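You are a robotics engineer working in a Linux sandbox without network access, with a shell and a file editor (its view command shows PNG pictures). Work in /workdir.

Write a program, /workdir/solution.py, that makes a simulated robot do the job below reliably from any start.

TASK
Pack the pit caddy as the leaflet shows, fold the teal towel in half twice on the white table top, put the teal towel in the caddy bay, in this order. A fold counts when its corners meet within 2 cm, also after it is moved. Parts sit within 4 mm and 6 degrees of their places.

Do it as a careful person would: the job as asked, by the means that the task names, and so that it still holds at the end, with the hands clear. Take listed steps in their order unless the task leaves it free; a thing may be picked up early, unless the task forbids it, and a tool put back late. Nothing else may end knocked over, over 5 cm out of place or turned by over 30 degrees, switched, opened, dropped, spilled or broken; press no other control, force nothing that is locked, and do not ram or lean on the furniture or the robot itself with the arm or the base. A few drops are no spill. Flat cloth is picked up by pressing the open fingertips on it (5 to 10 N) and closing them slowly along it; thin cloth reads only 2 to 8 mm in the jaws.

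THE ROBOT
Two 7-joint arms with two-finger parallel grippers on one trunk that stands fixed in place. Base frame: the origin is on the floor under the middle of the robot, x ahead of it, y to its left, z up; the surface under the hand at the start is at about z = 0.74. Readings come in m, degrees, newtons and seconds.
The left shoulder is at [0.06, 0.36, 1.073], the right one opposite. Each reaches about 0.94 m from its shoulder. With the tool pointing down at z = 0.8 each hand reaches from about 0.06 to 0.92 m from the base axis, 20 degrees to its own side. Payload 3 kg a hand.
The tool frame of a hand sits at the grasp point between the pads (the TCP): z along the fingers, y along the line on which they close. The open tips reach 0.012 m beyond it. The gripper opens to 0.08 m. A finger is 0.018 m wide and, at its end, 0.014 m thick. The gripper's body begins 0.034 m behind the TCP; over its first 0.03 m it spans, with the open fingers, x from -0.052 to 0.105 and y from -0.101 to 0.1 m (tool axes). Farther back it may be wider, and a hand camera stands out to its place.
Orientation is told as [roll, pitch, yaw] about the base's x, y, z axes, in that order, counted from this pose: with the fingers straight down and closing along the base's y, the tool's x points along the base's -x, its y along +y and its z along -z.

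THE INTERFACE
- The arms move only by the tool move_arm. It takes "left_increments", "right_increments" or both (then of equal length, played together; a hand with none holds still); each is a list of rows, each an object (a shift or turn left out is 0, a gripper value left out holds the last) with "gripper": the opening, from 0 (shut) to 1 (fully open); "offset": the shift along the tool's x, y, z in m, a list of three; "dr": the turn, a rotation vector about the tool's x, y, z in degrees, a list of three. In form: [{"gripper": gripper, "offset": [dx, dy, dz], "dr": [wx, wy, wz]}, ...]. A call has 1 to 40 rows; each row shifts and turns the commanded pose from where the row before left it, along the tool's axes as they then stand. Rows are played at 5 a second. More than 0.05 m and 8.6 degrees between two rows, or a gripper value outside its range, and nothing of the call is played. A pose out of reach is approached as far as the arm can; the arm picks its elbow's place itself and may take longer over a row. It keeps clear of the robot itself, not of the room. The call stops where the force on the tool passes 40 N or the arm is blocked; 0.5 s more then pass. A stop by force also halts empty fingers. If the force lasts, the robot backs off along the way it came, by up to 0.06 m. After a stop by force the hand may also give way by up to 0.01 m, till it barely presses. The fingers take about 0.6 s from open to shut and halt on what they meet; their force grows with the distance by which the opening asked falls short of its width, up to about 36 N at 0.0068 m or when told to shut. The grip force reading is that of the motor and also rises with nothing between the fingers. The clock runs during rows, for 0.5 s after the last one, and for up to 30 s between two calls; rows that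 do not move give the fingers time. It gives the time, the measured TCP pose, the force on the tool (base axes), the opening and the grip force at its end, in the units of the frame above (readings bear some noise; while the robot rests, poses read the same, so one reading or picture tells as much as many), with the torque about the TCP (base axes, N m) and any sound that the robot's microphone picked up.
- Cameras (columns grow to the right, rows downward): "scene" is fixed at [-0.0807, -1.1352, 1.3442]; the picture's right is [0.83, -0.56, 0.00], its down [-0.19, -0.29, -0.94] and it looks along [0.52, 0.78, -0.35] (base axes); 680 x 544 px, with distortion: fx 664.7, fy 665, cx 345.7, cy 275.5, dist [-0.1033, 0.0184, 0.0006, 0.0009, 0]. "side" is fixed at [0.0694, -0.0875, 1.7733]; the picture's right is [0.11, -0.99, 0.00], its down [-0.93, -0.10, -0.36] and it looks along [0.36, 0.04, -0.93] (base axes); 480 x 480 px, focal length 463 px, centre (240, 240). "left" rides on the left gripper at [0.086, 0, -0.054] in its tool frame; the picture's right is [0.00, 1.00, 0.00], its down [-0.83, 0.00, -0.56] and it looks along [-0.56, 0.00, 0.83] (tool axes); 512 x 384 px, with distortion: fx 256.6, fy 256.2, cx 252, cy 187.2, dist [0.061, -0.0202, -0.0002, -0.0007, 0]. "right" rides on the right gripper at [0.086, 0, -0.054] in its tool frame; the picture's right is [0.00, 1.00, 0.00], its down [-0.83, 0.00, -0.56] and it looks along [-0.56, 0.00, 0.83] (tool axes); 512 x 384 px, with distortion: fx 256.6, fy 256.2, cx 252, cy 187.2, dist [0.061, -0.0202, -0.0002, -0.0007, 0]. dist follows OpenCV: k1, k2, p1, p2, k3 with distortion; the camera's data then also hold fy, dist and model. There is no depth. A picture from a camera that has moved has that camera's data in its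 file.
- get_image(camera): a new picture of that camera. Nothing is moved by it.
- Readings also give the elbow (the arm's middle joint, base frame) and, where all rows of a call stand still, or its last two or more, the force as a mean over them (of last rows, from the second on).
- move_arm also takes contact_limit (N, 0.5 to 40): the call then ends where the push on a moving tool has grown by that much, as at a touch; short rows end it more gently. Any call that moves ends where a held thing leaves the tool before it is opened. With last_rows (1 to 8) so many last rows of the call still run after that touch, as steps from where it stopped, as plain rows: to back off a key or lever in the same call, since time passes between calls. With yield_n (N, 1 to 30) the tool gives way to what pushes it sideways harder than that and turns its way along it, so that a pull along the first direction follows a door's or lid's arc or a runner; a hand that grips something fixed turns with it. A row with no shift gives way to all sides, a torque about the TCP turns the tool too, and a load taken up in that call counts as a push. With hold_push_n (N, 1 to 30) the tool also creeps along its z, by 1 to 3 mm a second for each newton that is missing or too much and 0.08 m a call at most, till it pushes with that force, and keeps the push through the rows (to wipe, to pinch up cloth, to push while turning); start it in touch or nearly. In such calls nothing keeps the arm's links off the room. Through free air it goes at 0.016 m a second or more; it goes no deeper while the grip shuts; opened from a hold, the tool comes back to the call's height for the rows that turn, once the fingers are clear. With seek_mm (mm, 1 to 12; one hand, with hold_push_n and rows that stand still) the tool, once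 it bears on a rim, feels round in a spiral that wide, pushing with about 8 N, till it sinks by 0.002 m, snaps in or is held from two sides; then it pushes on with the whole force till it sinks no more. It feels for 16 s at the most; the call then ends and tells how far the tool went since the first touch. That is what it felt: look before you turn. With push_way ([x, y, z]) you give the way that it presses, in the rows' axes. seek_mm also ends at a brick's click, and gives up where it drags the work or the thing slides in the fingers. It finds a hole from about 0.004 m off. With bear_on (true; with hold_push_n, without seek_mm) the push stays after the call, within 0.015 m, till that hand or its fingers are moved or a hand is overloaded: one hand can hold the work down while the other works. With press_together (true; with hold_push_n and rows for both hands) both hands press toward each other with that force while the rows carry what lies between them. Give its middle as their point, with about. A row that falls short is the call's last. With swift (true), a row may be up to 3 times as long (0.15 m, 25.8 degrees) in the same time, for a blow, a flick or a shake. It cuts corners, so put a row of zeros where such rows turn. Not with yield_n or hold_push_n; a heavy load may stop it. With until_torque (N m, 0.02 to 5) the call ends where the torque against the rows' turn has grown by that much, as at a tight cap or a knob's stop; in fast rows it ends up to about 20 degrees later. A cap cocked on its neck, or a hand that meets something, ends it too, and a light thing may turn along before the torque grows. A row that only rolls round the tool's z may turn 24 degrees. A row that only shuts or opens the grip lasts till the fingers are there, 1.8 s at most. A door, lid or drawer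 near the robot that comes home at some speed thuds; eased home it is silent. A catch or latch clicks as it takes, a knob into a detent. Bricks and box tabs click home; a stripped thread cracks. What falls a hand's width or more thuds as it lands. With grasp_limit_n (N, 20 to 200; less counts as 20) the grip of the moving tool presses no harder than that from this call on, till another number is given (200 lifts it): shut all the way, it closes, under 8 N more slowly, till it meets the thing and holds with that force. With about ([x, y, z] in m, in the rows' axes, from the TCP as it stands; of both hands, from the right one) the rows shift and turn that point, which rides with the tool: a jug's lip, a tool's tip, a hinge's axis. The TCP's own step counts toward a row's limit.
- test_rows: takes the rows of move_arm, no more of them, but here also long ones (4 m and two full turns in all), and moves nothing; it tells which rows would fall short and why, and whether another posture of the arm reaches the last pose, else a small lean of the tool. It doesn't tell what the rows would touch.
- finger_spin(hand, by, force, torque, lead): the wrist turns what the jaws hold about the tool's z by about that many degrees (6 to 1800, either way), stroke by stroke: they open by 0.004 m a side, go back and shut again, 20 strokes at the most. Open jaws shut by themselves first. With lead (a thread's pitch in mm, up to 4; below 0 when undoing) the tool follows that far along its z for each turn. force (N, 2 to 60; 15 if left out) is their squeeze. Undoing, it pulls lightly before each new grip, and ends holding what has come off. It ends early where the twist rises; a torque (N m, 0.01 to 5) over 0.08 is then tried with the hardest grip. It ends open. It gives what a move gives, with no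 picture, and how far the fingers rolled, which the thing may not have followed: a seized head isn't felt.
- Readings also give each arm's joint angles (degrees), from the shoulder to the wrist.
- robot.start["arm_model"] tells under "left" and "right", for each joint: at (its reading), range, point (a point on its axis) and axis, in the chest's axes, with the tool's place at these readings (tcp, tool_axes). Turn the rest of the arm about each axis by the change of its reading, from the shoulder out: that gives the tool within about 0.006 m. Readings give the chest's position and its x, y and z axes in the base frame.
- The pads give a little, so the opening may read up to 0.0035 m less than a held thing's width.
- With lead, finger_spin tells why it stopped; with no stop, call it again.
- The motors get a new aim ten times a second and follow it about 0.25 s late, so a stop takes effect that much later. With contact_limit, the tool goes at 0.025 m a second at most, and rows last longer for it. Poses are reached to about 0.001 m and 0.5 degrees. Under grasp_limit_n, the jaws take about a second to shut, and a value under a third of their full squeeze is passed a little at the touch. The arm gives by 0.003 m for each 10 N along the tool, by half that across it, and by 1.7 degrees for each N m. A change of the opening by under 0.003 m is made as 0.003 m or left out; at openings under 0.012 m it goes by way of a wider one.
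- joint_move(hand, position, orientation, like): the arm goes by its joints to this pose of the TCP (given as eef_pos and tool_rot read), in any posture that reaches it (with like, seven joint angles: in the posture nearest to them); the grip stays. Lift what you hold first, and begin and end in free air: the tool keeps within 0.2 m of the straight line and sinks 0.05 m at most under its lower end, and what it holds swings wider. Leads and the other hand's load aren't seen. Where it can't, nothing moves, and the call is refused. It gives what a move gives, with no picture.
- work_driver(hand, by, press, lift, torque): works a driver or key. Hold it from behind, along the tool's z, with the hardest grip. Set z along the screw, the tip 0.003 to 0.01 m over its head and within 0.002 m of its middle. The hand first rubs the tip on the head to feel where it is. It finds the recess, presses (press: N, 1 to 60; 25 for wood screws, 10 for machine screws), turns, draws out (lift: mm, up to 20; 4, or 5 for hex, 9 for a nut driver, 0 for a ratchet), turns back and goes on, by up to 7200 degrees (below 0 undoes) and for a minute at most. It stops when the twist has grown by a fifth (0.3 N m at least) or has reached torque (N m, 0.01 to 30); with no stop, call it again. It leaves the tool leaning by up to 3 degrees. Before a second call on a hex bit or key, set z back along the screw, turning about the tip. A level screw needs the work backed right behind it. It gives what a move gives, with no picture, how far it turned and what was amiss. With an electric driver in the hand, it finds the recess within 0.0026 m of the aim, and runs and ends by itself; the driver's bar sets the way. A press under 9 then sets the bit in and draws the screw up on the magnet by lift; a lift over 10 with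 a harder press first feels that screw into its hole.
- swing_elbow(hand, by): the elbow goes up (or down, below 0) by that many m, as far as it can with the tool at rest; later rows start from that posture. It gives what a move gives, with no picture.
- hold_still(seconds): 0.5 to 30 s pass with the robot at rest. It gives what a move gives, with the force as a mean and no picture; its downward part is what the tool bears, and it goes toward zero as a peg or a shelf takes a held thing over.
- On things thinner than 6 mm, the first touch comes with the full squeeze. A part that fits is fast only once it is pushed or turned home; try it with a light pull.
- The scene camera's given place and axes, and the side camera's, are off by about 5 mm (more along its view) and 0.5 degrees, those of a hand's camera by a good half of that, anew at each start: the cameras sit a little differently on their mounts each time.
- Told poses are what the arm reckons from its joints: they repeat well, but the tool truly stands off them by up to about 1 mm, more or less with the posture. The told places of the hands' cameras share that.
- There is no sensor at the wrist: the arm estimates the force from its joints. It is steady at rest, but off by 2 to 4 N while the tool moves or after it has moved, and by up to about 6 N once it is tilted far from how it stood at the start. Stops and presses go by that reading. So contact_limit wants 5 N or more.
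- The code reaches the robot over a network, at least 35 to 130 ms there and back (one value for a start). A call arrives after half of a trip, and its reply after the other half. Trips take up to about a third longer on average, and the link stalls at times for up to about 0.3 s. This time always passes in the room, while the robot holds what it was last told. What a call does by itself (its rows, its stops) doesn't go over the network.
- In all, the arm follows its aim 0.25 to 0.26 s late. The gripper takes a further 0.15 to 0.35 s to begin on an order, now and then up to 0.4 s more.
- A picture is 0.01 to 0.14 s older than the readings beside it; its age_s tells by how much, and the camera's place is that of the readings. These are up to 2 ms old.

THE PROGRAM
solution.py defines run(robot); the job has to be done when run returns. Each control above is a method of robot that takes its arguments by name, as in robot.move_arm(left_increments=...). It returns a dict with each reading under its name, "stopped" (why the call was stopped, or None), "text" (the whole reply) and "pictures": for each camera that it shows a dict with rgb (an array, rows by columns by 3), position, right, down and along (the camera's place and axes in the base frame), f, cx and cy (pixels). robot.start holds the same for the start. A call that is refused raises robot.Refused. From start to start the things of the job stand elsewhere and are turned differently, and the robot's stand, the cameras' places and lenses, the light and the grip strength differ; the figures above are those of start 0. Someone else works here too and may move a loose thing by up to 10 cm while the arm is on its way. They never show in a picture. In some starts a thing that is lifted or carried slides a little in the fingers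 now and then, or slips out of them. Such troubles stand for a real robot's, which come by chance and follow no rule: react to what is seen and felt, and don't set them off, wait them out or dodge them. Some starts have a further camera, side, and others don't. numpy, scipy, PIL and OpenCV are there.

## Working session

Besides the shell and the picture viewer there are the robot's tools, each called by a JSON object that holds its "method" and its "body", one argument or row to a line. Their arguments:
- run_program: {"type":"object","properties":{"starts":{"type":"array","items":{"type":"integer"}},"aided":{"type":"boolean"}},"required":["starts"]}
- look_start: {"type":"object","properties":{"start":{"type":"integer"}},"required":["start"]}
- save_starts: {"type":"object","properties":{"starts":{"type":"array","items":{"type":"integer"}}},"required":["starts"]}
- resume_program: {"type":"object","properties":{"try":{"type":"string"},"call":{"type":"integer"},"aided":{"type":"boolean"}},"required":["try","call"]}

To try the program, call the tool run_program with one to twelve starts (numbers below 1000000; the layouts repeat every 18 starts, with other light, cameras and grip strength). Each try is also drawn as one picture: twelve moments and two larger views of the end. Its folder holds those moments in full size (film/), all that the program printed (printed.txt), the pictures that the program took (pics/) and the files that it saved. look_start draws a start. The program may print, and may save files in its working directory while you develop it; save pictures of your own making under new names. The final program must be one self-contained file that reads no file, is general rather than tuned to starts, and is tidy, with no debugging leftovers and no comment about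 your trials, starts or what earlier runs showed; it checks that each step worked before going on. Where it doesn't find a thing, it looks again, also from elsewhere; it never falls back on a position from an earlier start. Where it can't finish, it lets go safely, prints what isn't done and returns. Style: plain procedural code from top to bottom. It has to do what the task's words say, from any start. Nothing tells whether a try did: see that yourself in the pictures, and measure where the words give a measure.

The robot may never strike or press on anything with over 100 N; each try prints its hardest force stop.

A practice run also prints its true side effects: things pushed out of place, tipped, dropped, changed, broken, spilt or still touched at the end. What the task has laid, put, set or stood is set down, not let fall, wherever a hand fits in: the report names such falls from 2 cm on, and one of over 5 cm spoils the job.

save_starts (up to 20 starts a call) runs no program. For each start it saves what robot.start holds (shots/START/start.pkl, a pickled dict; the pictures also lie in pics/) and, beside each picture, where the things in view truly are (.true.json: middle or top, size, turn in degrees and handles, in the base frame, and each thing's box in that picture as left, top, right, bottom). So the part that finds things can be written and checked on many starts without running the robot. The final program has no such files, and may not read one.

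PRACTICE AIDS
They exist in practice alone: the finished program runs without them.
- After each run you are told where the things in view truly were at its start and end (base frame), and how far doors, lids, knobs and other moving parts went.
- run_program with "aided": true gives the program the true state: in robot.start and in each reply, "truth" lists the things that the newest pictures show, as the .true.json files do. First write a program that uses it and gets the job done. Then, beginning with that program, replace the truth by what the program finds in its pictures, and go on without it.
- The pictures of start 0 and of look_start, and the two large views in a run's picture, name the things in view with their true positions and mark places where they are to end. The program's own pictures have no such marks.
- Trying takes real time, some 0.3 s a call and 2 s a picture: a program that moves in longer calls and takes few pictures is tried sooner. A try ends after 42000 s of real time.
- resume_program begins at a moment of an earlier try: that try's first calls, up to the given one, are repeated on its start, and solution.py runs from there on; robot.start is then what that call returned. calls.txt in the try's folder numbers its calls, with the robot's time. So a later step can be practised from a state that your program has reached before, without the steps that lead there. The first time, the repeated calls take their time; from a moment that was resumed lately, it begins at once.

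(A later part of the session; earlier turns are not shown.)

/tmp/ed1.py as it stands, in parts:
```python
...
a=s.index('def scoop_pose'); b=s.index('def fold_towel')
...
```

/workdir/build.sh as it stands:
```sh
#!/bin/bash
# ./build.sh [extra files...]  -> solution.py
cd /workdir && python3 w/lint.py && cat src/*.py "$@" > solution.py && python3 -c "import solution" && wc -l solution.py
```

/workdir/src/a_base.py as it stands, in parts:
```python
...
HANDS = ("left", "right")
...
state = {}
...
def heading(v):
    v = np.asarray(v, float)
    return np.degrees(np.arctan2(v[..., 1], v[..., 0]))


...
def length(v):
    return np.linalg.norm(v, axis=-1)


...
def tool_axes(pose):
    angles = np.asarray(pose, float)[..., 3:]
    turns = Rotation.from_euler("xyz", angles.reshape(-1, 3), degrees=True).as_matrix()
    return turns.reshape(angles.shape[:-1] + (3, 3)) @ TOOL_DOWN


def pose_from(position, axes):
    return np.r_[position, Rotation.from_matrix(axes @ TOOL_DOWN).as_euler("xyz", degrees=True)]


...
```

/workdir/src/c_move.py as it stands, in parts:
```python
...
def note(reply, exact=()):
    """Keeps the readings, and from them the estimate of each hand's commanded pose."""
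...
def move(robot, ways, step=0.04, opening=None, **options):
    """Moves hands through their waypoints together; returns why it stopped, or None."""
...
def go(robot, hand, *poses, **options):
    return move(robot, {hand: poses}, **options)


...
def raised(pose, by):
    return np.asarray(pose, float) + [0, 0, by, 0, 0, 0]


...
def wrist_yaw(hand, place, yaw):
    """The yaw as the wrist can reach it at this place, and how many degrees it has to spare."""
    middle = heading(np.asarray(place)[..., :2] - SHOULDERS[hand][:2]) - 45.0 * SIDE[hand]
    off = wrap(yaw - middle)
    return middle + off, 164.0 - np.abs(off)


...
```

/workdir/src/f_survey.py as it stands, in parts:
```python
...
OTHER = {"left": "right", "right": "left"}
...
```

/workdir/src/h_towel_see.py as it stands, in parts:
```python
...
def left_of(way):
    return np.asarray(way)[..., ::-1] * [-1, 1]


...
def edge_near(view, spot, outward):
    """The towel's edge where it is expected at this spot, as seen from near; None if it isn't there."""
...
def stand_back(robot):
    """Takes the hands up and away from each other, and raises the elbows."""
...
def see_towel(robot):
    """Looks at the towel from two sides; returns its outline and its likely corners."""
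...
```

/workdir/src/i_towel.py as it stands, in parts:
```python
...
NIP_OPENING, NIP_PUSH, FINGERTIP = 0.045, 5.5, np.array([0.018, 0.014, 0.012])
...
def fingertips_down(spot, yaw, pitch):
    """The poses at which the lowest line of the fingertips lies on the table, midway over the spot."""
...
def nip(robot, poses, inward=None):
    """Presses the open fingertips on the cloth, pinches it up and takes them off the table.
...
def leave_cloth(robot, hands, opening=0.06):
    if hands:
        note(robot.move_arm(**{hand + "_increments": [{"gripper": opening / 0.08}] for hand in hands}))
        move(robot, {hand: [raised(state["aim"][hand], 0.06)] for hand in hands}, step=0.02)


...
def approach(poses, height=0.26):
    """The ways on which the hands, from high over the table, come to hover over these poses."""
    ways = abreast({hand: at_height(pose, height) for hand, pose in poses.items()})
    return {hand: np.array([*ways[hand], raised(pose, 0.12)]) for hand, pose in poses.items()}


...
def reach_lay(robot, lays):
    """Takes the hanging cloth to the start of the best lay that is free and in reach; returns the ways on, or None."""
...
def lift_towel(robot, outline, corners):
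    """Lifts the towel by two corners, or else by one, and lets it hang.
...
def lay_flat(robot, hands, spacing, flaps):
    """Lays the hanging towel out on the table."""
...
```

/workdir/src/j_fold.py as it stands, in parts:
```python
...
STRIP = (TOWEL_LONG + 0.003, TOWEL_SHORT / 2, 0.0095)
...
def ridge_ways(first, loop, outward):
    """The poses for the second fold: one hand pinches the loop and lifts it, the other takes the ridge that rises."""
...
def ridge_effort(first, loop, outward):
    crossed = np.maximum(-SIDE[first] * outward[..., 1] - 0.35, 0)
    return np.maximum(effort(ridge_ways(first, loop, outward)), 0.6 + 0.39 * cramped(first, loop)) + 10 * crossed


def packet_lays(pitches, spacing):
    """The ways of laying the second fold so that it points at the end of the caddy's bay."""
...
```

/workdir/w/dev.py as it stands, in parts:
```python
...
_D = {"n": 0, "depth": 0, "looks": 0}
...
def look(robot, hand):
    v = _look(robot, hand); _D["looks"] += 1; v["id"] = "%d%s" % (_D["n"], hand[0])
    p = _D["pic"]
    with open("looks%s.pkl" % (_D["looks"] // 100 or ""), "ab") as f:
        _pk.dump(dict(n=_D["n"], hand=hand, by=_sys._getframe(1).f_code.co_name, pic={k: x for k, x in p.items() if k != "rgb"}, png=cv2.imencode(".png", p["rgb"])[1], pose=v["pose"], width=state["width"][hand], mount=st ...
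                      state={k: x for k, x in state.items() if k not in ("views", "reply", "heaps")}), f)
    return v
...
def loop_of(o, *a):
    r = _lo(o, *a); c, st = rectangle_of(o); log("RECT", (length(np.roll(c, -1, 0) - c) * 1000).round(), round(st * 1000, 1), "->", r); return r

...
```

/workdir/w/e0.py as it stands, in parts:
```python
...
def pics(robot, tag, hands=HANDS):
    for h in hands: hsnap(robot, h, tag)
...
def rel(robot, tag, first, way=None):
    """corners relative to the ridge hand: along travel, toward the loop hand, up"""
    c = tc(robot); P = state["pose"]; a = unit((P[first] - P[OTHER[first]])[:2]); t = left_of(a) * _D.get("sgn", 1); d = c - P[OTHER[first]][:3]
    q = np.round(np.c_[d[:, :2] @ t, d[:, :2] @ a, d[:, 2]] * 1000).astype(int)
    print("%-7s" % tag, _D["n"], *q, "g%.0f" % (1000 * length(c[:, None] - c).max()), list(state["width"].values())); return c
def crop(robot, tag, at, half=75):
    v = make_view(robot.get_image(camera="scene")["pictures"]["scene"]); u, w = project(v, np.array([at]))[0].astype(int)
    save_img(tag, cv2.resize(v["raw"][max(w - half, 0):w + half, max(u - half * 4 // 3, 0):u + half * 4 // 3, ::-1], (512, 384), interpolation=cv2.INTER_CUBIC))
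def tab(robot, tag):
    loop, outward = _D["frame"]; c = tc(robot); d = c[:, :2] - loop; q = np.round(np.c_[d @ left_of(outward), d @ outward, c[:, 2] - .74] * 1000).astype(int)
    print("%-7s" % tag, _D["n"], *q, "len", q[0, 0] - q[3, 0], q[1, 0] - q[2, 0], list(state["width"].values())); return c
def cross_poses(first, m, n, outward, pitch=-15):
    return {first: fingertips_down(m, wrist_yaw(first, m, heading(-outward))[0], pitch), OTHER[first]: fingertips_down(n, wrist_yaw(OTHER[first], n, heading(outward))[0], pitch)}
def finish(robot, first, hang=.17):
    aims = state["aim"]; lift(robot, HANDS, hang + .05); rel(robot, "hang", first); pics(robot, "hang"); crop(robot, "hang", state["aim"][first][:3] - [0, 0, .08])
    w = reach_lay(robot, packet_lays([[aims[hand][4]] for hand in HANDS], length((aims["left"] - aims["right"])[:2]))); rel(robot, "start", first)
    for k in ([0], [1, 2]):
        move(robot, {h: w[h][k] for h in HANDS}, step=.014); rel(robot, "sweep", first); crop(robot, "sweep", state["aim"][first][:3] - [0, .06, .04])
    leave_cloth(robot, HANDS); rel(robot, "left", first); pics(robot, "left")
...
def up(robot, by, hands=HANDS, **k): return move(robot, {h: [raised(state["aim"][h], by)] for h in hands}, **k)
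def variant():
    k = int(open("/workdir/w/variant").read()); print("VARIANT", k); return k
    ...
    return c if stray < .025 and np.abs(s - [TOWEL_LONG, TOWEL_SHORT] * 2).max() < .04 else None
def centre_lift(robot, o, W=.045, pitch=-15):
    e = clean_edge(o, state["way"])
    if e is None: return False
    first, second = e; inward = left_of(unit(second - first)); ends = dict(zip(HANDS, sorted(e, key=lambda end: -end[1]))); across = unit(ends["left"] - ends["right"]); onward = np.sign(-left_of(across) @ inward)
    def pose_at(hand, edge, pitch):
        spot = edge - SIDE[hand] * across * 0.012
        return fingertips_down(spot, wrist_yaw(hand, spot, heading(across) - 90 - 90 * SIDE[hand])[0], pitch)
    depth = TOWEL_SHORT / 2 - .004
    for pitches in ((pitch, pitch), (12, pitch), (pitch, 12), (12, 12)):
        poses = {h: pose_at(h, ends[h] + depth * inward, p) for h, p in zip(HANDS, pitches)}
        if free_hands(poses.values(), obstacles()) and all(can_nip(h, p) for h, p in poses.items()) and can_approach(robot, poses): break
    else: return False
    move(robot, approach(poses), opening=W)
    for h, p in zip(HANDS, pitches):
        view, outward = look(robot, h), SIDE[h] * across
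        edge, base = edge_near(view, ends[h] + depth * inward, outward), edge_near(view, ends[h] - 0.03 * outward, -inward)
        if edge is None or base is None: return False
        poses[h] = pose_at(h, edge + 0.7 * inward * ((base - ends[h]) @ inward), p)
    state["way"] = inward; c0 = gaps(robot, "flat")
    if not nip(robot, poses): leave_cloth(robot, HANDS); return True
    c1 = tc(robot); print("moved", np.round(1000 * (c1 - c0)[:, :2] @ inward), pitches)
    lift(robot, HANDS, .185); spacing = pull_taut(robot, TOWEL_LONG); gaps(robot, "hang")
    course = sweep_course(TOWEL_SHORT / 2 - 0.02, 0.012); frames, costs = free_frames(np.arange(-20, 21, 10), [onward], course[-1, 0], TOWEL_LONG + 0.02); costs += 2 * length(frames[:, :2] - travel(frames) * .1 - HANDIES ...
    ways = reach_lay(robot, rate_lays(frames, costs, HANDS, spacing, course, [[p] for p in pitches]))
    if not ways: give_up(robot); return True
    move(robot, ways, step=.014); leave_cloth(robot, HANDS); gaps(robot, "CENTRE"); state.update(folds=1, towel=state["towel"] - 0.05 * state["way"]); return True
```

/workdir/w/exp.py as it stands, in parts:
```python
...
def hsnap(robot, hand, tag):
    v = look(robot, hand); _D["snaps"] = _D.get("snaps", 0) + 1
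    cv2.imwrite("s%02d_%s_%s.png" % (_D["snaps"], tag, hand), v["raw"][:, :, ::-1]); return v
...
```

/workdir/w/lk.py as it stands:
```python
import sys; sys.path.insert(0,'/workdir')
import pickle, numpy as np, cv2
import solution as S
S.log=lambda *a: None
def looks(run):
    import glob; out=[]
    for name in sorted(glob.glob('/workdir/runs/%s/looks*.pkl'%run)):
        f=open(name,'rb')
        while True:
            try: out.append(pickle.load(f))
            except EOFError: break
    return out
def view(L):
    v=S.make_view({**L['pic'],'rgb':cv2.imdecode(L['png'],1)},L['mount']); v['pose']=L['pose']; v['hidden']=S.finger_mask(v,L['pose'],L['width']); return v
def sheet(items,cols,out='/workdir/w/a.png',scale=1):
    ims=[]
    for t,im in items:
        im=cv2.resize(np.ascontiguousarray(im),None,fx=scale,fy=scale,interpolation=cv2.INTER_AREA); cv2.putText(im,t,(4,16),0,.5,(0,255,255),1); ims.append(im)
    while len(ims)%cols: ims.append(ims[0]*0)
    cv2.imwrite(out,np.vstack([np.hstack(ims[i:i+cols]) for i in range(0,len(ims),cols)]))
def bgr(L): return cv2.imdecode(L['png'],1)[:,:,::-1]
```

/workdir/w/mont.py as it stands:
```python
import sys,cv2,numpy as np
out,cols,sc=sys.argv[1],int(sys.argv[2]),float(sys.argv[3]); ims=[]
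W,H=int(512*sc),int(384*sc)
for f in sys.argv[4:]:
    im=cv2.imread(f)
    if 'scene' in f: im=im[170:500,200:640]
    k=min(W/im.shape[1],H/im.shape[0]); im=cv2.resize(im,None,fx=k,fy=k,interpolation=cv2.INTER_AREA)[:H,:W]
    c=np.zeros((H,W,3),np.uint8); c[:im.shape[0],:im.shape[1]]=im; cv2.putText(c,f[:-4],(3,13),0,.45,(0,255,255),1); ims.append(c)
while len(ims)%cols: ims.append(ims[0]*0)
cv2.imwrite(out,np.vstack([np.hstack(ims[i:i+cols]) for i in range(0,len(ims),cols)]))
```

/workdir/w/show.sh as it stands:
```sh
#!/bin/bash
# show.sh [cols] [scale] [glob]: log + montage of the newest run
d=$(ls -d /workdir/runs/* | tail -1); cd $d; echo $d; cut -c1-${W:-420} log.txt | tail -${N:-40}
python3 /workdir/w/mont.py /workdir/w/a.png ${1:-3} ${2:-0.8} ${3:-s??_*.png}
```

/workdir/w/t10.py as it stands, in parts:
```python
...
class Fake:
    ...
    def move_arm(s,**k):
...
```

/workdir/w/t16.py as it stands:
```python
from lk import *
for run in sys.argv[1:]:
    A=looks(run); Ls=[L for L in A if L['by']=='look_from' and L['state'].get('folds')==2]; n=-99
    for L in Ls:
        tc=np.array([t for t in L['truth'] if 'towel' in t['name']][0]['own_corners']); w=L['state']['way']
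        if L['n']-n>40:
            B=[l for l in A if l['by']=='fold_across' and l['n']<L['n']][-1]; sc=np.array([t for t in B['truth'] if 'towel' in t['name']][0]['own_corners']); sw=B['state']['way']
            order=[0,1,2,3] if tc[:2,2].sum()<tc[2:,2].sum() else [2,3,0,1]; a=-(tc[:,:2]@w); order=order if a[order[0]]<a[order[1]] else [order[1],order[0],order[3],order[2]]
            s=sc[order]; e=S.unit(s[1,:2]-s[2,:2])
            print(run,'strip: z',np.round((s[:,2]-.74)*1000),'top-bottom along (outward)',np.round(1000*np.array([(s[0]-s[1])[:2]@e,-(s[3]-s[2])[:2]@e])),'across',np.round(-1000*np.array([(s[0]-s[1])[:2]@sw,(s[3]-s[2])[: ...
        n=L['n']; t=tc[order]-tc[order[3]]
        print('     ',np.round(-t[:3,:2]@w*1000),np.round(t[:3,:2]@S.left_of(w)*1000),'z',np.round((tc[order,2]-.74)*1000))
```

```bash
cd /workdir; cat > w/e1.py <<'E'
CKPT = 174
def experiment(robot):
    k = variant(); LIFT, TIPS, OPEN, SLOPE = [(.055, .012, .06, 12), (.07, .03, .06, 14), (.055, .012, .06, 12)][k]
    loop, outward, first = np.array([0.3575, -0.086]), np.array([-0.9767, -0.2148]), "left"; second = OTHER[first]; _D["frame"] = loop, outward
    out = np.r_[outward, 0, 0, 0, 0]
    stand_back(robot); ways = ridge_ways(first, loop, outward)
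    move(robot, approach({h: raised(w[0], 0 if h == first else -.1) for h, w in ways.items()}, .17), opening=NIP_OPENING)
    loop = edge_near(look(robot, first), loop, outward); tab(robot, "strip")
    pinch = ridge_ways(first, loop, outward)[first][0]
    take = raised(fingertips_down(loop - .112 * outward, wrist_yaw(second, loop, heading(outward))[0], -28), TIPS)
    nip(robot, {first: pinch}); tab(robot, "pinch")
    go(robot, first, pinch + [0, 0, LIFT, 0, -8, 0], step=.01); tab(robot, "lifted")
    print(go(robot, second, raised(take, .05) - .05 * out, take - .035 * out, step=.025, opening=OPEN)); pics(robot, "ridge", [second])
    print(go(robot, second, take, step=.02)); pics(robot, "at", [second])
    note(robot.move_arm(**{second + "_increments": [{"gripper": float(p * OPEN / .08)} for p in (.8, .6, .4, .2, 0)]})); tab(robot, "grip"); pics(robot, "grip", [second])
    pivot, pose = state["aim"][first], state["aim"][second]
    tilt = Rotation.from_rotvec(np.r_[left_of(outward), 0] * SLOPE, degrees=True).as_matrix()
    level = pose_from(pivot[:3] + tilt @ (pose[:3] - pivot[:3]), tilt @ tool_axes(pose)); level[5] = pose[5]
    print(move(robot, {first: [raised(pivot, 0.16)], second: [raised(level, 0.16)]}, step=0.015), pivot.round(3), level.round(3))
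    aims = state["aim"]; rel(robot, "hang", first); pics(robot, "hang"); crop(robot, "hang", state["aim"][first][:3] - [0, 0, .08])
    dz = aims[second][2] - aims[first][2]
    w = reach_lay(robot, packet_lays([[aims[hand][4]] for hand in HANDS], length((aims["left"] - aims["right"])[:2]))); rel(robot, "start", first)
    for k in ([0], [1, 2]):
        move(robot, {h: w[h][k] for h in HANDS}, step=.014); rel(robot, "sweep", first); crop(robot, "sweep", state["aim"][first][:3] - [0, .06, .04])
    leave_cloth(robot, HANDS); rel(robot, "left", first); pics(robot, "left")
E
echo 0 > w/variant; ./build.sh w/dev.py w/exp.py w/e0.py w/e1.py | tail -3
```

```text
undefined set() shadow {('seat_goal', 'lift'), ('project', 'flat'), ('straight_run', 'run'), ('likeness', 'product'), ('sight_lines', 'flat'), ('finger_mask', 'block'), ('add', 'shift'), ('fill_seat', 'lift')}
unused ['on_level', 'clean_edge', 'fold_across'] long lines 13
2497 solution.py
```

{"method": "resume_program", "body": {
  "try": "074_start27",
  "call": 560,
  "aided": true
}}

```text
start 27: the program ran to its end; ended at 909 s after 41 calls; force stops 0; side effects: none; picture: runs/083_start27/film.png
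truly, at the start (base frame, m): white dish wheel middle [0.271, 0.147, 0.752], turned -86.0 degrees; white dish wheel middle [0.394, 0.13, 0.752], turned -109.0 degrees; white dish wheel middle [0.595, 0.062, 0.752], turned -1.0 degrees; white dish wheel middle [0.485, 0.068, 0.752], turned -14.0 degrees; red oil bottle middle [0.324, 0.05, 0.784], turned 107.0 degrees; yellow oil bottle middle [0.343, -0.082, 0.784], turned -135.0 degrees; green oil bottle middle [0.599, 0.227, 0.784], turned -31.0 degrees; purple oil bottle middle [0.398, 0.052, 0.784], turned -70.0 degrees; short race pack middle [0.519, -0.044, 0.788], turned -52.0 degrees; short race pack middle [0.424, -0.026, 0.788], turned -128.0 degrees; teal towel middle [0.687, -0.143, 0.761], its own corners [[0.659, -0.113, 0.741], [0.605, -0.196, 0.743], [0.79, -0.18, 0.741], [0.752, -0.027, 0.754]], 25% lying open; white table top top [0.55, -0.1, 0.74], turned -90.0 degrees; caddy bay top [0.358, 0.33, 0.744], turned -90.0 degrees; pit caddy middle [0.41, 0.33, 0.799], turned -90.0 degrees; leaflet middle [0.736, 0.327, 0.873], turned -90.0 degrees
truly, at the end (base frame, m): white dish wheel middle [0.503, 0.417, 0.806], turned -85.0 degrees; white dish wheel middle [0.503, 0.418, 0.831], turned 103.0 degrees; white dish wheel middle [0.503, 0.418, 0.781], turned 159.0 degrees; white dish wheel middle [0.503, 0.418, 0.756], turned -143.0 degrees; red oil bottle middle [0.477, 0.358, 0.788], turned 37.0 degrees; yellow oil bottle middle [0.529, 0.358, 0.788], turned 171.0 degrees; green oil bottle middle [0.478, 0.228, 0.788], turned -1.0 degrees; purple oil bottle middle [0.529, 0.228, 0.788], turned -104.0 degrees; short race pack middle [0.503, 0.272, 0.792], turned -90.0 degrees; short race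 pack middle [0.503, 0.314, 0.792], turned -90.0 degrees; teal towel middle [0.359, -0.047, 0.746], its own corners [[0.415, -0.157, 0.741], [0.436, -0.128, 0.741], [0.432, -0.114, 0.741], [0.407, -0.152, 0.741]], 27% lying open; white table top top [0.55, -0.1, 0.74], turned -90.0 degrees; caddy bay top [0.357, 0.33, 0.744], turned -90.0 degrees; pit caddy middle [0.409, 0.33, 0.799], turned -90.0 degrees; leaflet middle [0.736, 0.327, 0.873], turned -90.0 degrees
VARIANT 0
strip   7 [ 199 -127    1] [ 196 -132    1] [-195 -130   10] [-196 -128    1] len 395 391 [0.0451, 0.0451]
pinch   12 [ 196 -115    1] [ 191 -119    1] [-185 -115   11] [-192 -117    3] len 388 376 [0.002, 0.0451]
lifted  14 [ 188 -108    1] [ 177 -112    2] [-169 -112   11] [-183 -112    4] len 371 346 [0.002, 0.0451]
None
None
grip    20 [ 180 -111    1] [ 161 -121    1] [-157 -122   11] [-182 -113    4] len 362 318 [0.002, 0.0039]
None [  0.368  -0.083   0.809   0.137 -22.942  12.333] [  0.48   -0.059   0.79    0.005 -16.062 192.427]
hang    23 [   2   34 -199] [   9   19 -175] [ -22   24 -169] [  -7   37 -197] g40 [0.002, 0.0039]
start   30 [  -1    8 -205] [  -9  -10 -172] [ -25   -8 -170] [  -9    5 -204] g45 [0.0017, 0.0039]
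sweep   32 [ 114    9 -136] [  84  -16 -137] [  43   -6 -137] [ 105   13 -137] g73 [0.0017, 0.0039]
sweep   35 [183  -4 -27] [155 -25 -27] [141 -21 -27] [178   4 -27] g45 [0.0017, 0.0039]
left    39 [184  -4 -87] [155 -25 -87] [141 -21 -87] [179   4 -87] g46 [0.0599, 0.0596]
```

```bash
cd /workdir; N=0 w/show.sh 5 0.62
```

```text
/workdir/runs/083_start27
```

View /workdir/w/a.png

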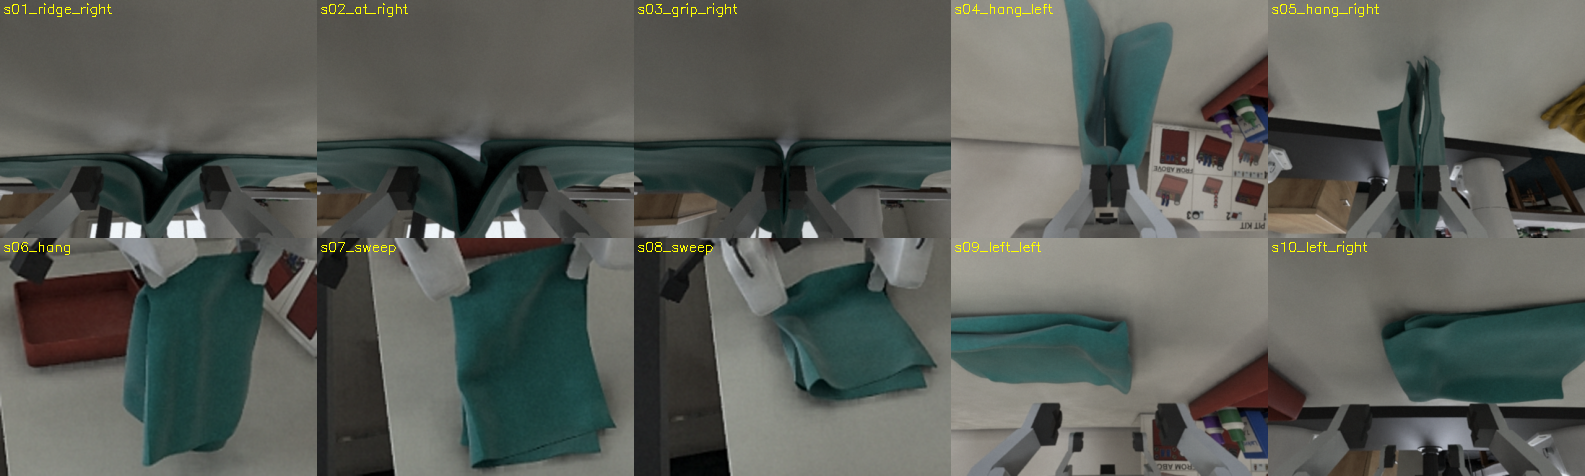

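```bash
cd /workdir; for r in 065 066 076 077; do for d in runs/${r}_*; do echo == $d; ls $d | head -20 | tr '\n' ' '; echo; cut -c1-200 $d/printed.txt | head -14; done; done; cd w; python3 t16.py $(ls ../runs | grep ^064) 2>&1 | tail -40
```

```text
== runs/065_start27
calls.txt film film.png log.txt looks.pkl pics printed.txt s01_see.png s02_see.png s03_see.png solution.py state.pkl 
strip back [  0.   3. -14. -20.] along [ 200.  191. -198. -193.] z [1. 3. 7. 1.]
ked_state(r); experiment(r)
                      ~~~~~~~~~~^^^
  File "solution.py", line 2369, in experiment
    o = see_packet(robot); layers("packet"); loop_of(o, state["way"], *PACKET)
                           ~~~~~~^^^^^^^^^^
  File "solution.py", line 2351, in layers
    order = [0,1,2,3] if tc[:2,2].sum() < tc[2:,2].sum() else [2,3,0,1]; a = -(tc[:,:2] @ w)
                                                                               ~~~~~~~~~^~~
ValueError: matmul: Input operand 1 does not have enough dimensions (has 0, gufunc core with signature (n?,k),(k,m?)->(n?,m?) requires 1)

== runs/066_start27
calls.txt film film.png log.txt looks.pkl pics printed.txt s01_see.png s02_see.png solution.py state.pkl 
strip back [ 0. 19. -0. 32.] along [ 206.  186. -203. -189.] z [ 1.  2. 15.  2.]
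Traceback (most recent call last):
  File "solution.py", line 2259, in run
    _packed_state(r); experiment(r)
                      ~~~~~~~~~~^^^
  File "solution.py", line 2382, in experiment
    o, _ = see_towel(robot); strip_info(); fold_across(robot, *loop_of(o, state["way"], *STRIP[:2], .02))
                                           ~~~~~~~~~~~^^^^^^^^^^^^^^^^^^^^^^^^^^^^^^^^^^^^^^^^^^^^^^^^^^^
TypeError: Value after * must be an iterable, not NoneType

== runs/076_start27
calls.txt film film.png log.txt looks.pkl pics printed.txt s01_see.png s02_nip_right.png s03_ridge_left.png s04_ridge_right.png s05_over_right.png s06_shut_right.png s07_hang_left.png s08_hang_right.png s09_hang.png s10_sweep.png s11_sweep.png s12_sweep.png s13_left_left.png 
left [ 0.3575 -0.086 ] [-0.9767 -0.2148] 0.7557142877467357
strip   10 [ 199 -117    1] [ 196 -121    1] [-195 -120   10] [-196 -118    1] [0.0451, 0.0451]
nip     15 [ 196 -105    1] [ 190 -109    1] [-185 -104   10] [-193 -106    3] [0.002, 0.0451]
ridge   18 [166 -90   1] [159 -94   2] [-150  -95   10] [-163  -96    4] [0.002, 0.0451]
over    23 [166 -90   1] [159 -94   2] [-150  -95   10] [-163  -96    4] [0.002, 0.0801]
shut    26 [165 -89   1] [155 -96   2] [-150  -96   10] [-163  -96    4] [0.002, 0.0098]
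hang    28 [   6  117 -231] [  -8   -3 -188] [ -27    8 -191] [ -30   67 -228] g129 [0.002, 0.0098]
{'left': array([  0.3683,  -0.0834,   0.9739,   0.1367, -19.8738,  12.3579]), 'right': array([  0.4772,  -0.0601,   0.9722,   0.0105, -16.0203, 192.4017])}
start   35 [ -40  105 -210] [ -15   -4 -187] [ -27    6 -192] [ -41   57 -210] g114 [0.002, 0.0098]
travel -0.9999999706818364
sweep   37 [ 112  109 -136] [  91   -4 -136] [  93   -3 -136] [  93   61 -136] g115 [0.002, 0.0098]
sweep   40 [212 147 -37] [161 -30 -37] [167  -8 -37] [195  57 -37] g184 [0.002, 0.0098]
sweep   43 [216 156 -27] [162 -32 -27] [168 -11 -27] [207  57 -27] g195 [0.002, 0.0098]
left    47 [218 154 -88] [163 -31 -88] [168 -11 -88] [208  56 -88] g193 [0.0596, 0.0605]
== runs/077_start27
calls.txt film film.png log.txt looks.pkl pics printed.txt s01_nip_left.png s02_nip_right.png s03_hang_left.png s04_hang_right.png s05_hang.png s06_sweep.png s07_sweep.png s08_left_left.png s09_left_right.png solution.py state.pkl 
out of reach
strip   4 [ 199 -127    1] [ 196 -132    1] [-195 -130   10] [-196 -128    1] len 395 391 [0.0801, 0.0801]
nip     7 [ 199 -127    1] [ 196 -132    1] [-195 -130   10] [-196 -128    1] len 395 391 [0.0801, 0.0801]
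hang    12 [ 187  -41 -220] [ 183  -45 -220] [-201   23 -211] [-202   26 -220] g395 [0.0801, 0.0801]
start   21 [ -79   11 -211] [ -78   16 -211] [ 293  136 -202] [ 296  134 -211] g395 [0.0801, 0.0801]
sweep   23 [-218   11 -137] [-216   16 -137] [ 155  137 -128] [ 158  134 -137] g395 [0.0801, 0.0801]
sweep   26 [-350   13  -27] [-349   18  -27] [ 23 136 -18] [ 26 134 -27] g395 [0.0801, 0.0801]
left    30 [-350   12  -87] [-349   17  -87] [ 23 136 -78] [ 25 134 -87] g395 [0.0599, 0.0599]
064_start21 strip: z [7. 3. 1. 3.] top-bottom along (outward) [ 6. -9.] across [-17.   8.] len [391. 394.]
      [-1. 18. 19.] [ 3. 16. 11.] z [1. 1. 1. 7.]
064_start21 strip: z [7. 1. 1. 1.] top-bottom along (outward) [-3. -3.] across [-1.  8.] len [390. 396.]
      [-11.  -1.   7.] [3. 7. 6.] z [1. 1. 1. 1.]
064_start22 strip: z [1. 1. 1. 1.] top-bottom along (outward) [-10.   6.] across [8. 4.] len [391. 394.]
      [-21.   6.   7.] [ 2. 10.  9.] z [1. 1. 2. 3.]
064_start22 strip: z [10.  1.  1.  1.] top-bottom along (outward) [-7.  8.] across [ -3. -10.] len [390. 389.]
      [-8. -2.  4.] [2. 4. 6.] z [1. 1. 1. 1.]
064_start24 strip: z [2. 1. 6. 7.] top-bottom along (outward) [-2. -3.] across [1. 4.] len [389. 393.]
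      [-11.   8.   7.] [-11. -19.  -3.] z [1. 1. 8. 8.]
064_start26 strip: z [12.  9.  1. 15.] top-bottom along (outward) [ 4. -2.] across [ 5. -0.] len [393. 392.]
      [-3.  9.  7.] [ -5. -17.   3.] z [ 2.  1.  1. 21.]
064_start26 strip: z [2. 2. 1. 9.] top-bottom along (outward) [-8. -4.] across [  5. -26.] len [383. 394.]
      [18. 25. 14.] [23. 20. 16.] z [1. 1. 1. 1.]
064_start27 strip: z [18.  2.  1.  3.] top-bottom along (outward) [-6. -1.] across [-2.  8.] len [387. 394.]
      [ 1. 21. 21.] [15. 22. 14.] z [1. 1. 2. 5.]
064_start27 strip: z [11.  1.  1.  1.] top-bottom along (outward) [-0. -4.] across [5. 2.] len [389. 393.]
      [-7.  7.  4.] [ 7. 13.  2.] z [1. 1. 1. 2.]
064_start27 strip: z [15.  1.  1.  1.] top-bottom along (outward) [-5. -1.] across [2. 4.] len [387. 393.]
      [-13.  -2.   2.] [ 0.  3. -0.] z [1. 1. 2. 4.]
      [-10.   1.   3.] [-3.  2. -1.] z [1. 1. 2. 4.]
      [-9. -1. -1.] [-6. -2. -3.] z [5. 5. 6. 8.]
064_start28 strip: z [14.  1. 13. 14.] top-bottom along (outward) [-10.   4.] across [ 2. 16.] len [381. 386.]
      [-41.  -9.  -3.] [8. 2. 2.] z [ 1.  1. 10. 13.]
      [-41.  -7.  -3.] [ 0. -2.  2.] z [ 1.  1. 11. 14.]
      [-30.  -8.  -6.] [-1. -5. -1.] z [ 5.  5. 17. 21.]
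064_start32 strip: z [2. 1. 1. 1.] top-bottom along (outward) [-2. -1.] across [2. 5.] len [391. 394.]
      [ 2. 13.  7.] [-11. -15.  -0.] z [1. 1. 1. 2.]
064_start32 strip: z [5. 4. 1. 3.] top-bottom along (outward) [  8. -14.] across [-5. -0.] len [389. 395.]
      [ 1. 10. 11.] [ -4. -12.  -1.] z [1. 1. 1. 3.]
064_start7 strip: z [16.  1.  1.  5.] top-bottom along (outward) [-6.  1.] across [1. 3.] len [390. 395.]
      [-22.   3.   3.] [-10.   4.   2.] z [1. 1. 2. 7.]
```

```bash
cd /workdir; cut -c1-200 runs/082_start27/printed.txt; cut -c1-160 runs/078_start27/printed.txt; cat w/ck.py; cat w/t19.py
```

```text
hang 0.3785002113605751 2.0
flat 37 1-0 [246   3   0] 2-3 [271  -3   6] 3-0 [ -3 389  -2] z [3 3 7 1] [0.0448, 0.0451]
moved [ 20.  -4. -21.  17.] (-15, -15)
hang 46 1-0 [ 7 -1  6] 2-3 [17 -6  2] 3-0 [  1 392  -1] z [53 59 54 52] [0.0025, 0.0025]
CENTRE 52 1-0 [ 2  0 -3] 2-3 [ 6  0 -1] 3-0 [ -6 393  -7] z [9 6 1 2] [0.0599, 0.0602]
hang 0.35430001411233386 -2.0
flat 89 1-0 [-266   -4   -9] 2-3 [-260  -20   -1] 3-0 [  -7 -373   -5] z [10  1  4  5] [0.0451, 0.0445]
moved [-18.  17.  18. -11.] (-15, -15)
hang 98 1-0 [-12  -7   8] 2-3 [-8 -8 -3] 3-0 [  -9 -390    0] z [52 60 49 52] [0.0028, 0.0025]
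CENTRE 104 1-0 [-1 -9  1] 2-3 [-1 -6  4] 3-0 [  -1 -394    1] z [1 2 6 2] [0.0596, 0.0605]
hang 0.3837000130310136 2.0
down 133 1-0 [-37  -5  17] 2-3 [-25 -10  28] 3-0 [ 14 384   5] z [ 1 18 34  6] [0.0017, 0.0025]
FORWARD 137 1-0 [-27  -9   2] 2-3 [ 30 -23   4] 3-0 [ 21 386   3] z [1 3 8 4] [0.0552, 0.0554]
hang 0.3802018937354205 1.0
flat 183 1-0 [229  11  -4] 2-3 [243   2   4] 3-0 [ -5 395  -4] z [5 1 5 1] [0.0451, 0.0448]
moved [ 47. -11.   6.  20.] (-15, -15)
hang 192 1-0 [ -1  14 -20] 2-3 [ 8  9 -2] 3-0 [  8 396 -23] z [76 56 51 53] [0.0025, 0.0025]
CENTRE 200 1-0 [-9 12  3] 2-3 [ 6 10  0] 3-0 [-19 394  -7] z [ 8 11  1  1] [0.0605, 0.0605]
strip   3 [ 199 -127    1] [ 196 -132    1] [-195 -130   10] [-196 -128    1] len 395 391 [0.0801, 0.0801]
nip     10 [ 179 -119    1] [ 163 -131    1] [-153 -132   12] [-164 -129    3] len 343 316 [0.0031, 0.0039]
up      14 [ 176 -119    1] [ 159 -130    1] [-148 -130   12] [-159 -128    3] len 335 307 [0.0031, 0.0039]
open    19 [ 176 -119    1] [ 159 -130    1] [-148 -130   13] [-159 -128    3] len 335 307 [0.0599, 0.0605]
nip     26 [ 146 -121    1] [ 131 -130    1] [-121 -130   11] [-132 -127    3] len 278 252 [0.0031, 0.005]
up      30 [ 142 -120    1] [ 127 -128    1] [-118 -132   10] [-129 -127    2] len 271 245 [0.0031, 0.005]
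open    35 [ 143 -120    1] [ 127 -128    1] [-120 -129   13] [-130 -126    2] len 273 247 [0.0599, 0.0599]
nip     42 [ 132 -103    1] [ 120 -110    2] [-110 -126   10] [-120 -121    1] len 252 230 [0.0045, 0.0101]
hang    46 [   7   23 -151] [   2    8 -130] [ -51  -42 -212] [ -40  -49 -219] g113 [0.0045, 0.0101]
start   53 [   3   22 -151] [   0    7 -131] [ -54  -48 -203] [ -45  -54 -212] g111 [0.0045, 0.0101]
sweep   55 [  41   23 -135] [  22    8 -130] [  71  -44 -132] [  96  -50 -134] g95 [0.0045, 0.0101]
sweep   58 [129  21 -25] [116   6 -25] [201 -48 -27] [198 -53 -26] g101 [0.0048, 0.0101]
left    62 [131  21 -85] [117   7 -85] [202 -48 -87] [199 -53 -86] g101 [0.0599, 0.0599]
from lk import *
run,n,i=sys.argv[1],int(sys.argv[2]),int(sys.argv[3])
L=[L for L in looks(run) if L['n']<=n][-1]; s=pickle.load(open('/workdir/runs/%s/state.pkl'%run,'rb')); s.update(L['state']); s['_id']=i; s['_way']=L['state']['way']; s['_folds']=L['state']['folds']
pickle.dump(s,open('/workdir/ckpt/%d.pkl'%i,'wb')); print(L['n'],L['by'],s['_way'],s['towel'])
from lk import *
def tcs(L): return np.array([t for t in L['truth'] if 'towel' in t['name']][0]['own_corners'])
rows=[]
for run in sys.argv[1:]:
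    A=looks(run)
    see=[(a,b) for a,b in zip(A,A[1:]) if a['by']==b['by'] in('<listcomp>','see_towel') and a['hand']=='left' and b['hand']=='right']
    for L in [l for l in A if l['by']=='fold_along' and l['hand']=='left']:
        before=[p for p in see if p[1]['n']<L['n']][-1]; after=[p for p in see if p[0]['n']>L['n']]
        if not after or after[0][0]['state']['folds']!=1: continue
        after=after[0]; w=after[0]['state']['way']
        try: b=tcs(before[1]); t=tcs(after[1])
        except IndexError: continue
        out=[]; tops=[]
        for i,j in ((0,1),(2,3)):
            top,bot=(i,j) if b[i,:2]@w<b[j,:2]@w else (j,i); tops.append(b[top,:2])
            end=np.sign((t[i,:2]-t[:,:2].mean(0))@S.left_of(w)); d=t[top]-t[bot]
            out.append((end,-d[:2]@w*1000,d[:2]@S.left_of(w)*1000,(t[top,2]-.74)*1000,(t[bot,2]-.74)*1000,(b[top,2]-.74)*1000))
        out.sort(); out=np.array(out)
        S.state.update(before[0]['state']); o=S.towel_outline([view(l) for l in before],*S.work_area())
        e=S.unit(tops[1]-tops[0]); e*=np.sign(e@S.left_of(w)); n=-S.left_of(e); m=np.mean(tops,0); al,dp=(o-m)@e,(o-m)@n
        k=(dp<.05)&(abs(al)<.17); base=np.polyfit(al[k],dp[k],1)[0]
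        sh=[np.degrees(np.polyfit(dp[k],al[k],1)[0]+base) for k in [(dp>.02)&(dp<.17)&(s*al>0) for s in (-1,1)]]
        R=[l for l in A if l['n']==L['n']+1][0]; skew=S.wrap(S.heading(L['pose'][:2]-R['pose'][:2])-S.heading(e),180)-np.degrees(base)
        rows.append([*sh,skew,out[:,2].mean(),out[1,1]-out[0,1],out[:,1].mean()])
        print('%-8s %4d'%(run[4:],L['n']),'shear',np.round(sh,1),'skew %.1f'%skew,' back',np.round(out[:,1]),' lat',np.round(out[:,2]),' ztop',np.round(out[:,5]),np.round(out[:,3]))
R=np.array(rows); np.save('t19.npy',R)
X=np.c_[R[:,:2].mean(1),R[:,4],np.ones(len(R))]; c=np.linalg.lstsq(X,R[:,3],rcond=None)[0]; print(c,R[:,3].std(),(R[:,3]-X@c).std())
```

```bash
cd /workdir; sed -i 's/def centre_lift(robot, o, W=.045, pitch=-15):/def centre_lift(robot, o, W=.045, pitch=-15, less=.004):/; s/depth = TOWEL_SHORT \/ 2 - .004/depth = TOWEL_SHORT \/ 2 - less/' w/e0.py
cat >> w/e0.py <<'E'
def double_pinch(robot, loop, outward, W=.045, a_in=0.0, b_in=0.002, pitch=-24):
    first = min(HANDS, key=lambda h: ridge_effort(h, loop, outward)); second = OTHER[first]; _D["frame"] = loop, outward; print(first, loop, outward, ridge_effort(first, loop, outward))
    hem = loop - .142 * outward
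    print(move(robot, approach(cross_poses(first, loop + .01 * outward, hem - .01 * outward, outward, pitch), .17), opening=W))
    loop = edge_near(hsnap(robot, first, "near"), loop, outward); hem = edge_near(hsnap(robot, second, "near"), hem, -outward); _D["frame"] = loop, outward; tab(robot, "strip"); print("width", length(loop - hem))
    nip(robot, cross_poses(first, loop - a_in * outward, hem + b_in * outward, outward, pitch)); tab(robot, "pinch"); pics(robot, "pinch")
    up(robot, .03, step=.01); tab(robot, "up"); pics(robot, "up", [second])
    finish(robot, first)
E
cat > w/e1.py <<'E'
CKPT = 174
def experiment(robot):
    state.update(way=state["_way"], folds=1, released=[np.array([.31, .11]), np.array([.4, -.28])])
    o, cs = see_towel(robot)
    for c in cs: c["score"] *= 1 if c["inward"] @ state["way"] > 0 else .2
    hands, spacing, flaps = lift_towel(robot, o, cs); lay_flat(robot, hands, spacing, flaps)
    o, cs = see_towel(robot); centre_lift(robot, o, less=.010)
    o, cs = see_towel(robot); print("STRIP AT", _D["n"])
    double_pinch(robot, *loop_of(o, state["way"], STRIP[0], .145, .02))
E
./build.sh w/dev.py w/exp.py w/e0.py w/e1.py | tail -1
```

```text
2489 solution.py
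```

{"method": "resume_program", "body": {
  "try": "074_start27",
  "call": 560,
  "aided": true
}}

```text
start 27: the program ran to its end; ended at 950 s after 58 calls; force stops 0; side effects: none; picture: runs/084_start27/film.png
truly, at the start (base frame, m): white dish wheel middle [0.271, 0.147, 0.752], turned -86.0 degrees; white dish wheel middle [0.394, 0.13, 0.752], turned -109.0 degrees; white dish wheel middle [0.595, 0.062, 0.752], turned -1.0 degrees; white dish wheel middle [0.485, 0.068, 0.752], turned -14.0 degrees; red oil bottle middle [0.324, 0.05, 0.784], turned 107.0 degrees; yellow oil bottle middle [0.343, -0.082, 0.784], turned -135.0 degrees; green oil bottle middle [0.599, 0.227, 0.784], turned -31.0 degrees; purple oil bottle middle [0.398, 0.052, 0.784], turned -70.0 degrees; short race pack middle [0.519, -0.044, 0.788], turned -52.0 degrees; short race pack middle [0.424, -0.026, 0.788], turned -128.0 degrees; teal towel middle [0.687, -0.143, 0.761], its own corners [[0.659, -0.113, 0.741], [0.605, -0.196, 0.743], [0.79, -0.18, 0.741], [0.752, -0.027, 0.754]], 25% lying open; white table top top [0.55, -0.1, 0.74], turned -90.0 degrees; caddy bay top [0.358, 0.33, 0.744], turned -90.0 degrees; pit caddy middle [0.41, 0.33, 0.799], turned -90.0 degrees; leaflet middle [0.736, 0.327, 0.873], turned -90.0 degrees
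truly, at the end (base frame, m): white dish wheel middle [0.503, 0.417, 0.806], turned -85.0 degrees; white dish wheel middle [0.503, 0.418, 0.831], turned 103.0 degrees; white dish wheel middle [0.503, 0.418, 0.781], turned 159.0 degrees; white dish wheel middle [0.503, 0.418, 0.756], turned -143.0 degrees; red oil bottle middle [0.477, 0.358, 0.788], turned 37.0 degrees; yellow oil bottle middle [0.529, 0.358, 0.788], turned 171.0 degrees; green oil bottle middle [0.478, 0.228, 0.788], turned -1.0 degrees; purple oil bottle middle [0.529, 0.228, 0.788], turned -104.0 degrees; short race pack middle [0.503, 0.272, 0.792], turned -90.0 degrees; short race pack middle [0.503, 0.314, 0.792], turned -90.0 degrees; teal towel middle [0.574, -0.123, 0.744], its own corners [[0.597, -0.324, 0.753], [0.59, -0.304, 0.743], [0.461, 0.047, 0.741], [0.459, 0.043, 0.742]], 48% lying open; white table top top [0.55, -0.1, 0.74], turned -90.0 degrees; caddy bay top [0.357, 0.33, 0.744], turned -90.0 degrees; yellow club t-shirt middle [0.425, -0.458, 0.776], its own corners (two of the hem, then the upper outer ends) [[0.346, -0.458, 0.742], [0.417, -0.447, 0.742], [0.472, -0.55, 0.741], [0.37, -0.375, 0.741]], the middle of its top edge [0.506, -0.47, 0.745], 19% lying open
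flat 37 1-0 [250  32   4] 2-3 [270  -3   8] 3-0 [ -2 394  -1] z [2 6 9 1] [0.0448, 0.0451]
moved [ 45. -29. -35.  24.] (-15, -15)
hang 46 1-0 [12 26  4] 2-3 [ 30   0 -22] 3-0 [-32 393   5] z [73 77 56 78] [0.0022, 0.0025]
CENTRE 52 1-0 [  0  21 -10] 2-3 [ 3  3 -1] 3-0 [ -4 392 -11] z [13  3  1  2] [0.0602, 0.0599]
STRIP AT 58
Traceback (most recent call last):
  File "solution.py", line 2288, in run
    _packed_state(r); experiment(r)
                      ~~~~~~~~~~^^^
  File "solution.py", line 2489, in experiment
    double_pinch(robot, *loop_of(o, state["way"], STRIP[0], .145, .02))
    ~~~~~~~~~~~~^^^^^^^^^^^^^^^^^^^^^^^^^^^^^^^^^^^^^^^^^^^^^^^^^^^^^^^
TypeError: Value after * must be an iterable, not NoneType
```

```bash
cd /workdir; N=0 w/show.sh 5 0.62
```

```text
/workdir/runs/084_start27
```

View /workdir/w/a.png

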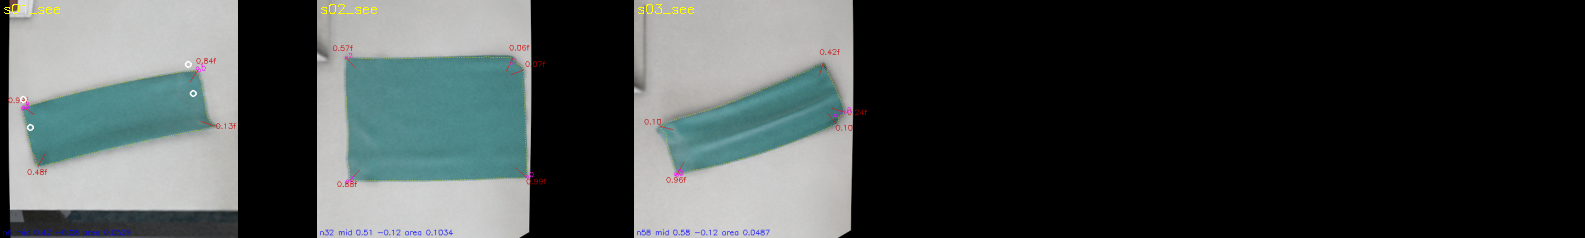

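```bash
cd /workdir; awk '$1>=33 && $1<=53' runs/084_start27/log.txt | cut -c1-330; awk '$1>=36 && $1<=46' runs/082_start27/log.txt | cut -c1-330 | grep -v TC
```

```text
  33  915.1 in_reach -> True 
  35  917.7 edge_near view35l [0.5046 0.0745] [-0.0171  0.9999] -> [0.5046 0.079 ] 
  35  917.7 edge_near view35l [0.3777 0.0423] [-0.9999 -0.0171] -> [0.3772 0.0423] 
  36  917.7 edge_near view36r [ 0.5113 -0.3146] [ 0.0171 -0.9999] -> [ 0.5113 -0.3156] 
  36  917.7 edge_near view36r [ 0.3833 -0.2868] [-0.9999 -0.0171] -> [ 0.3863 -0.2868] 
  37  917.7 TC flat [ 0.387 -0.319  0.742  0.636 -0.283  0.746  0.648  0.077  0.749  0.378  0.075  0.741] {left:[  0.5049   0.0568   0.8741   0.075  -14.95   -89.065 ],right:[  0.5109  -0.297    0.8742  -0.05   -14.975   90.96  ]}
  39  919.4  move None [] [l, [0.5046 0.0615 0.7589], [0.2 0.2 0.1], 0.0448] [r, [ 0.5134 -0.2983  0.7576], [ 0.9 -0.2 -0.1], 0.0451]
  40  921.0  move None [] [l, [0.5051 0.0609 0.756 ], [0.2 1.  6.9], 0.0039, [-0.11 -0.12 -0.18], [  0.2 -15.2 -89.1]] [r, [ 0.5129 -0.2981  0.756 ], [0.1 2.5 2.6], 0.0025, [-0.09 -0.03 -0.08], [  0.1 -15.1  90.8]]
  41  931.0 nip  {left:[  0.5045   0.0614   0.7539   0.     -15.     -89.02  ],right:[  0.5131  -0.298    0.7539   0.     -15.      90.98  ]} -> True {left:0.0022,right:0.0025} 
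  44  933.7  STOP stopped in row 4 (right hand): touch; the commanded pose now lies on the row's line, as far along as the tool got [] [l, [0.5041 0.0642 0.9244], [-1.6 -2.3 -0.4], 0.0022] [r, [ 0.5129 -0.3011  0.9244], [-1.3  4.9 -1.6], 0.0025]
  45  935.8 pull_taut  0.389 -> 0.3598 
  46  935.8 TC hang [ 0.518 -0.318  0.813  0.53  -0.292  0.817  0.509  0.075  0.796  0.479  0.074  0.818] {left:[  0.5043   0.0606   0.9244   0.     -15.275  -89.075 ],right:[  0.513   -0.2974   0.9247   0.175  -15.175   90.9   ]}
  47  935.8  in_reach -> True 
  48  938.2 reach_lay -> {left:arr(3, 6),right:arr(3, 6)} [0.9397 0.342 ] [  0.38  -0.     0.9    0.   -15.02 -70.03] [  0.5   -0.34   0.9    0.   -14.98 110.  ] 
  52  945.1 TC CENTRE [ 0.597 -0.324  0.753  0.59  -0.304  0.743  0.461  0.047  0.741  0.459  0.043  0.742] {left:[  0.5581   0.0631   0.8253  -0.0578 -14.9844 -70.0578],right:[  0.6818  -0.276    0.826    0.0578 -14.9422 109.8984]}
  36  918.9 edge_near view36r [ 0.5443 -0.3135] [ 0.0757 -0.9971] -> [ 0.5445 -0.3155] 
  36  918.9 edge_near view36r [ 0.4089 -0.2937] [-0.9971 -0.0757] -> [ 0.4124 -0.2934] 
  39  920.6  move None [] [l, [0.5161 0.0603 0.7591], [ 0.4  1.  -0.8], 0.0448] [r, [ 0.5451 -0.2982  0.7587], [-1.5  0.4  0.6], 0.0451]
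  40  922.2  move None [] [l, [0.5161 0.0602 0.7559], [-0.5  0.2  5.2], 0.0025, [-0.13 -0.27 -0.01], [  0.1 -14.8 -85.9]] [r, [ 0.5456 -0.2985  0.7553], [0.2 0.8 3.8], 0.0025, [ 0.1  -0.18 -0.1 ], [ -0.1 -14.7  94.3]]
  41  928.5 nip  {left:[  0.5156   0.0599   0.7539   0.     -15.     -85.656 ],right:[  0.5456  -0.2977   0.7539   0.     -15.      94.344 ]} -> True {left:0.0025,right:0.0025} 
  44  931.2  STOP stopped in row 4 (left hand): touch; the commanded pose now lies on the row's line, as far along as the tool got [] [l, [0.5153 0.0656 0.9255], [-0.3 -2.3  0. ], 0.0025] [r, [ 0.5453 -0.3026  0.9252], [ 0.1  1.7 -1.4], 0.0025]
  45  933.3 pull_taut  0.389 -> 0.3625 
```

```bash
cd /workdir; ls runs/084_start27/pics | tail -22 | tr '\n' ' '; cd runs/084_start27/pics; python3 -c "
import cv2,glob,numpy as np
f=sorted(glob.glob('*scene.png'))[-4:]
print(f)
cv2.imwrite('/workdir/w/a.png',np.hstack([cv2.resize(cv2.imread(x)[200:420,200:460],None,fx=1.6,fy=1.6,interpolation=cv2.INTER_CUBIC) for x in f]))"
```

```text
622_right.json 622_right.png 648_left.json 648_left.png 649_right.json 649_right.png 652_left.json 652_left.png 653_right.json 653_right.png 654_scene.json 654_scene.png 659_scene.json 659_scene.png 663_scene.json 663_scene.png 669_scene.json 669_scene.png 674_left.json 674_left.png 675_right.json 675_right.png ['654_scene.png', '659_scene.png', '663_scene.png', '669_scene.png']
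```

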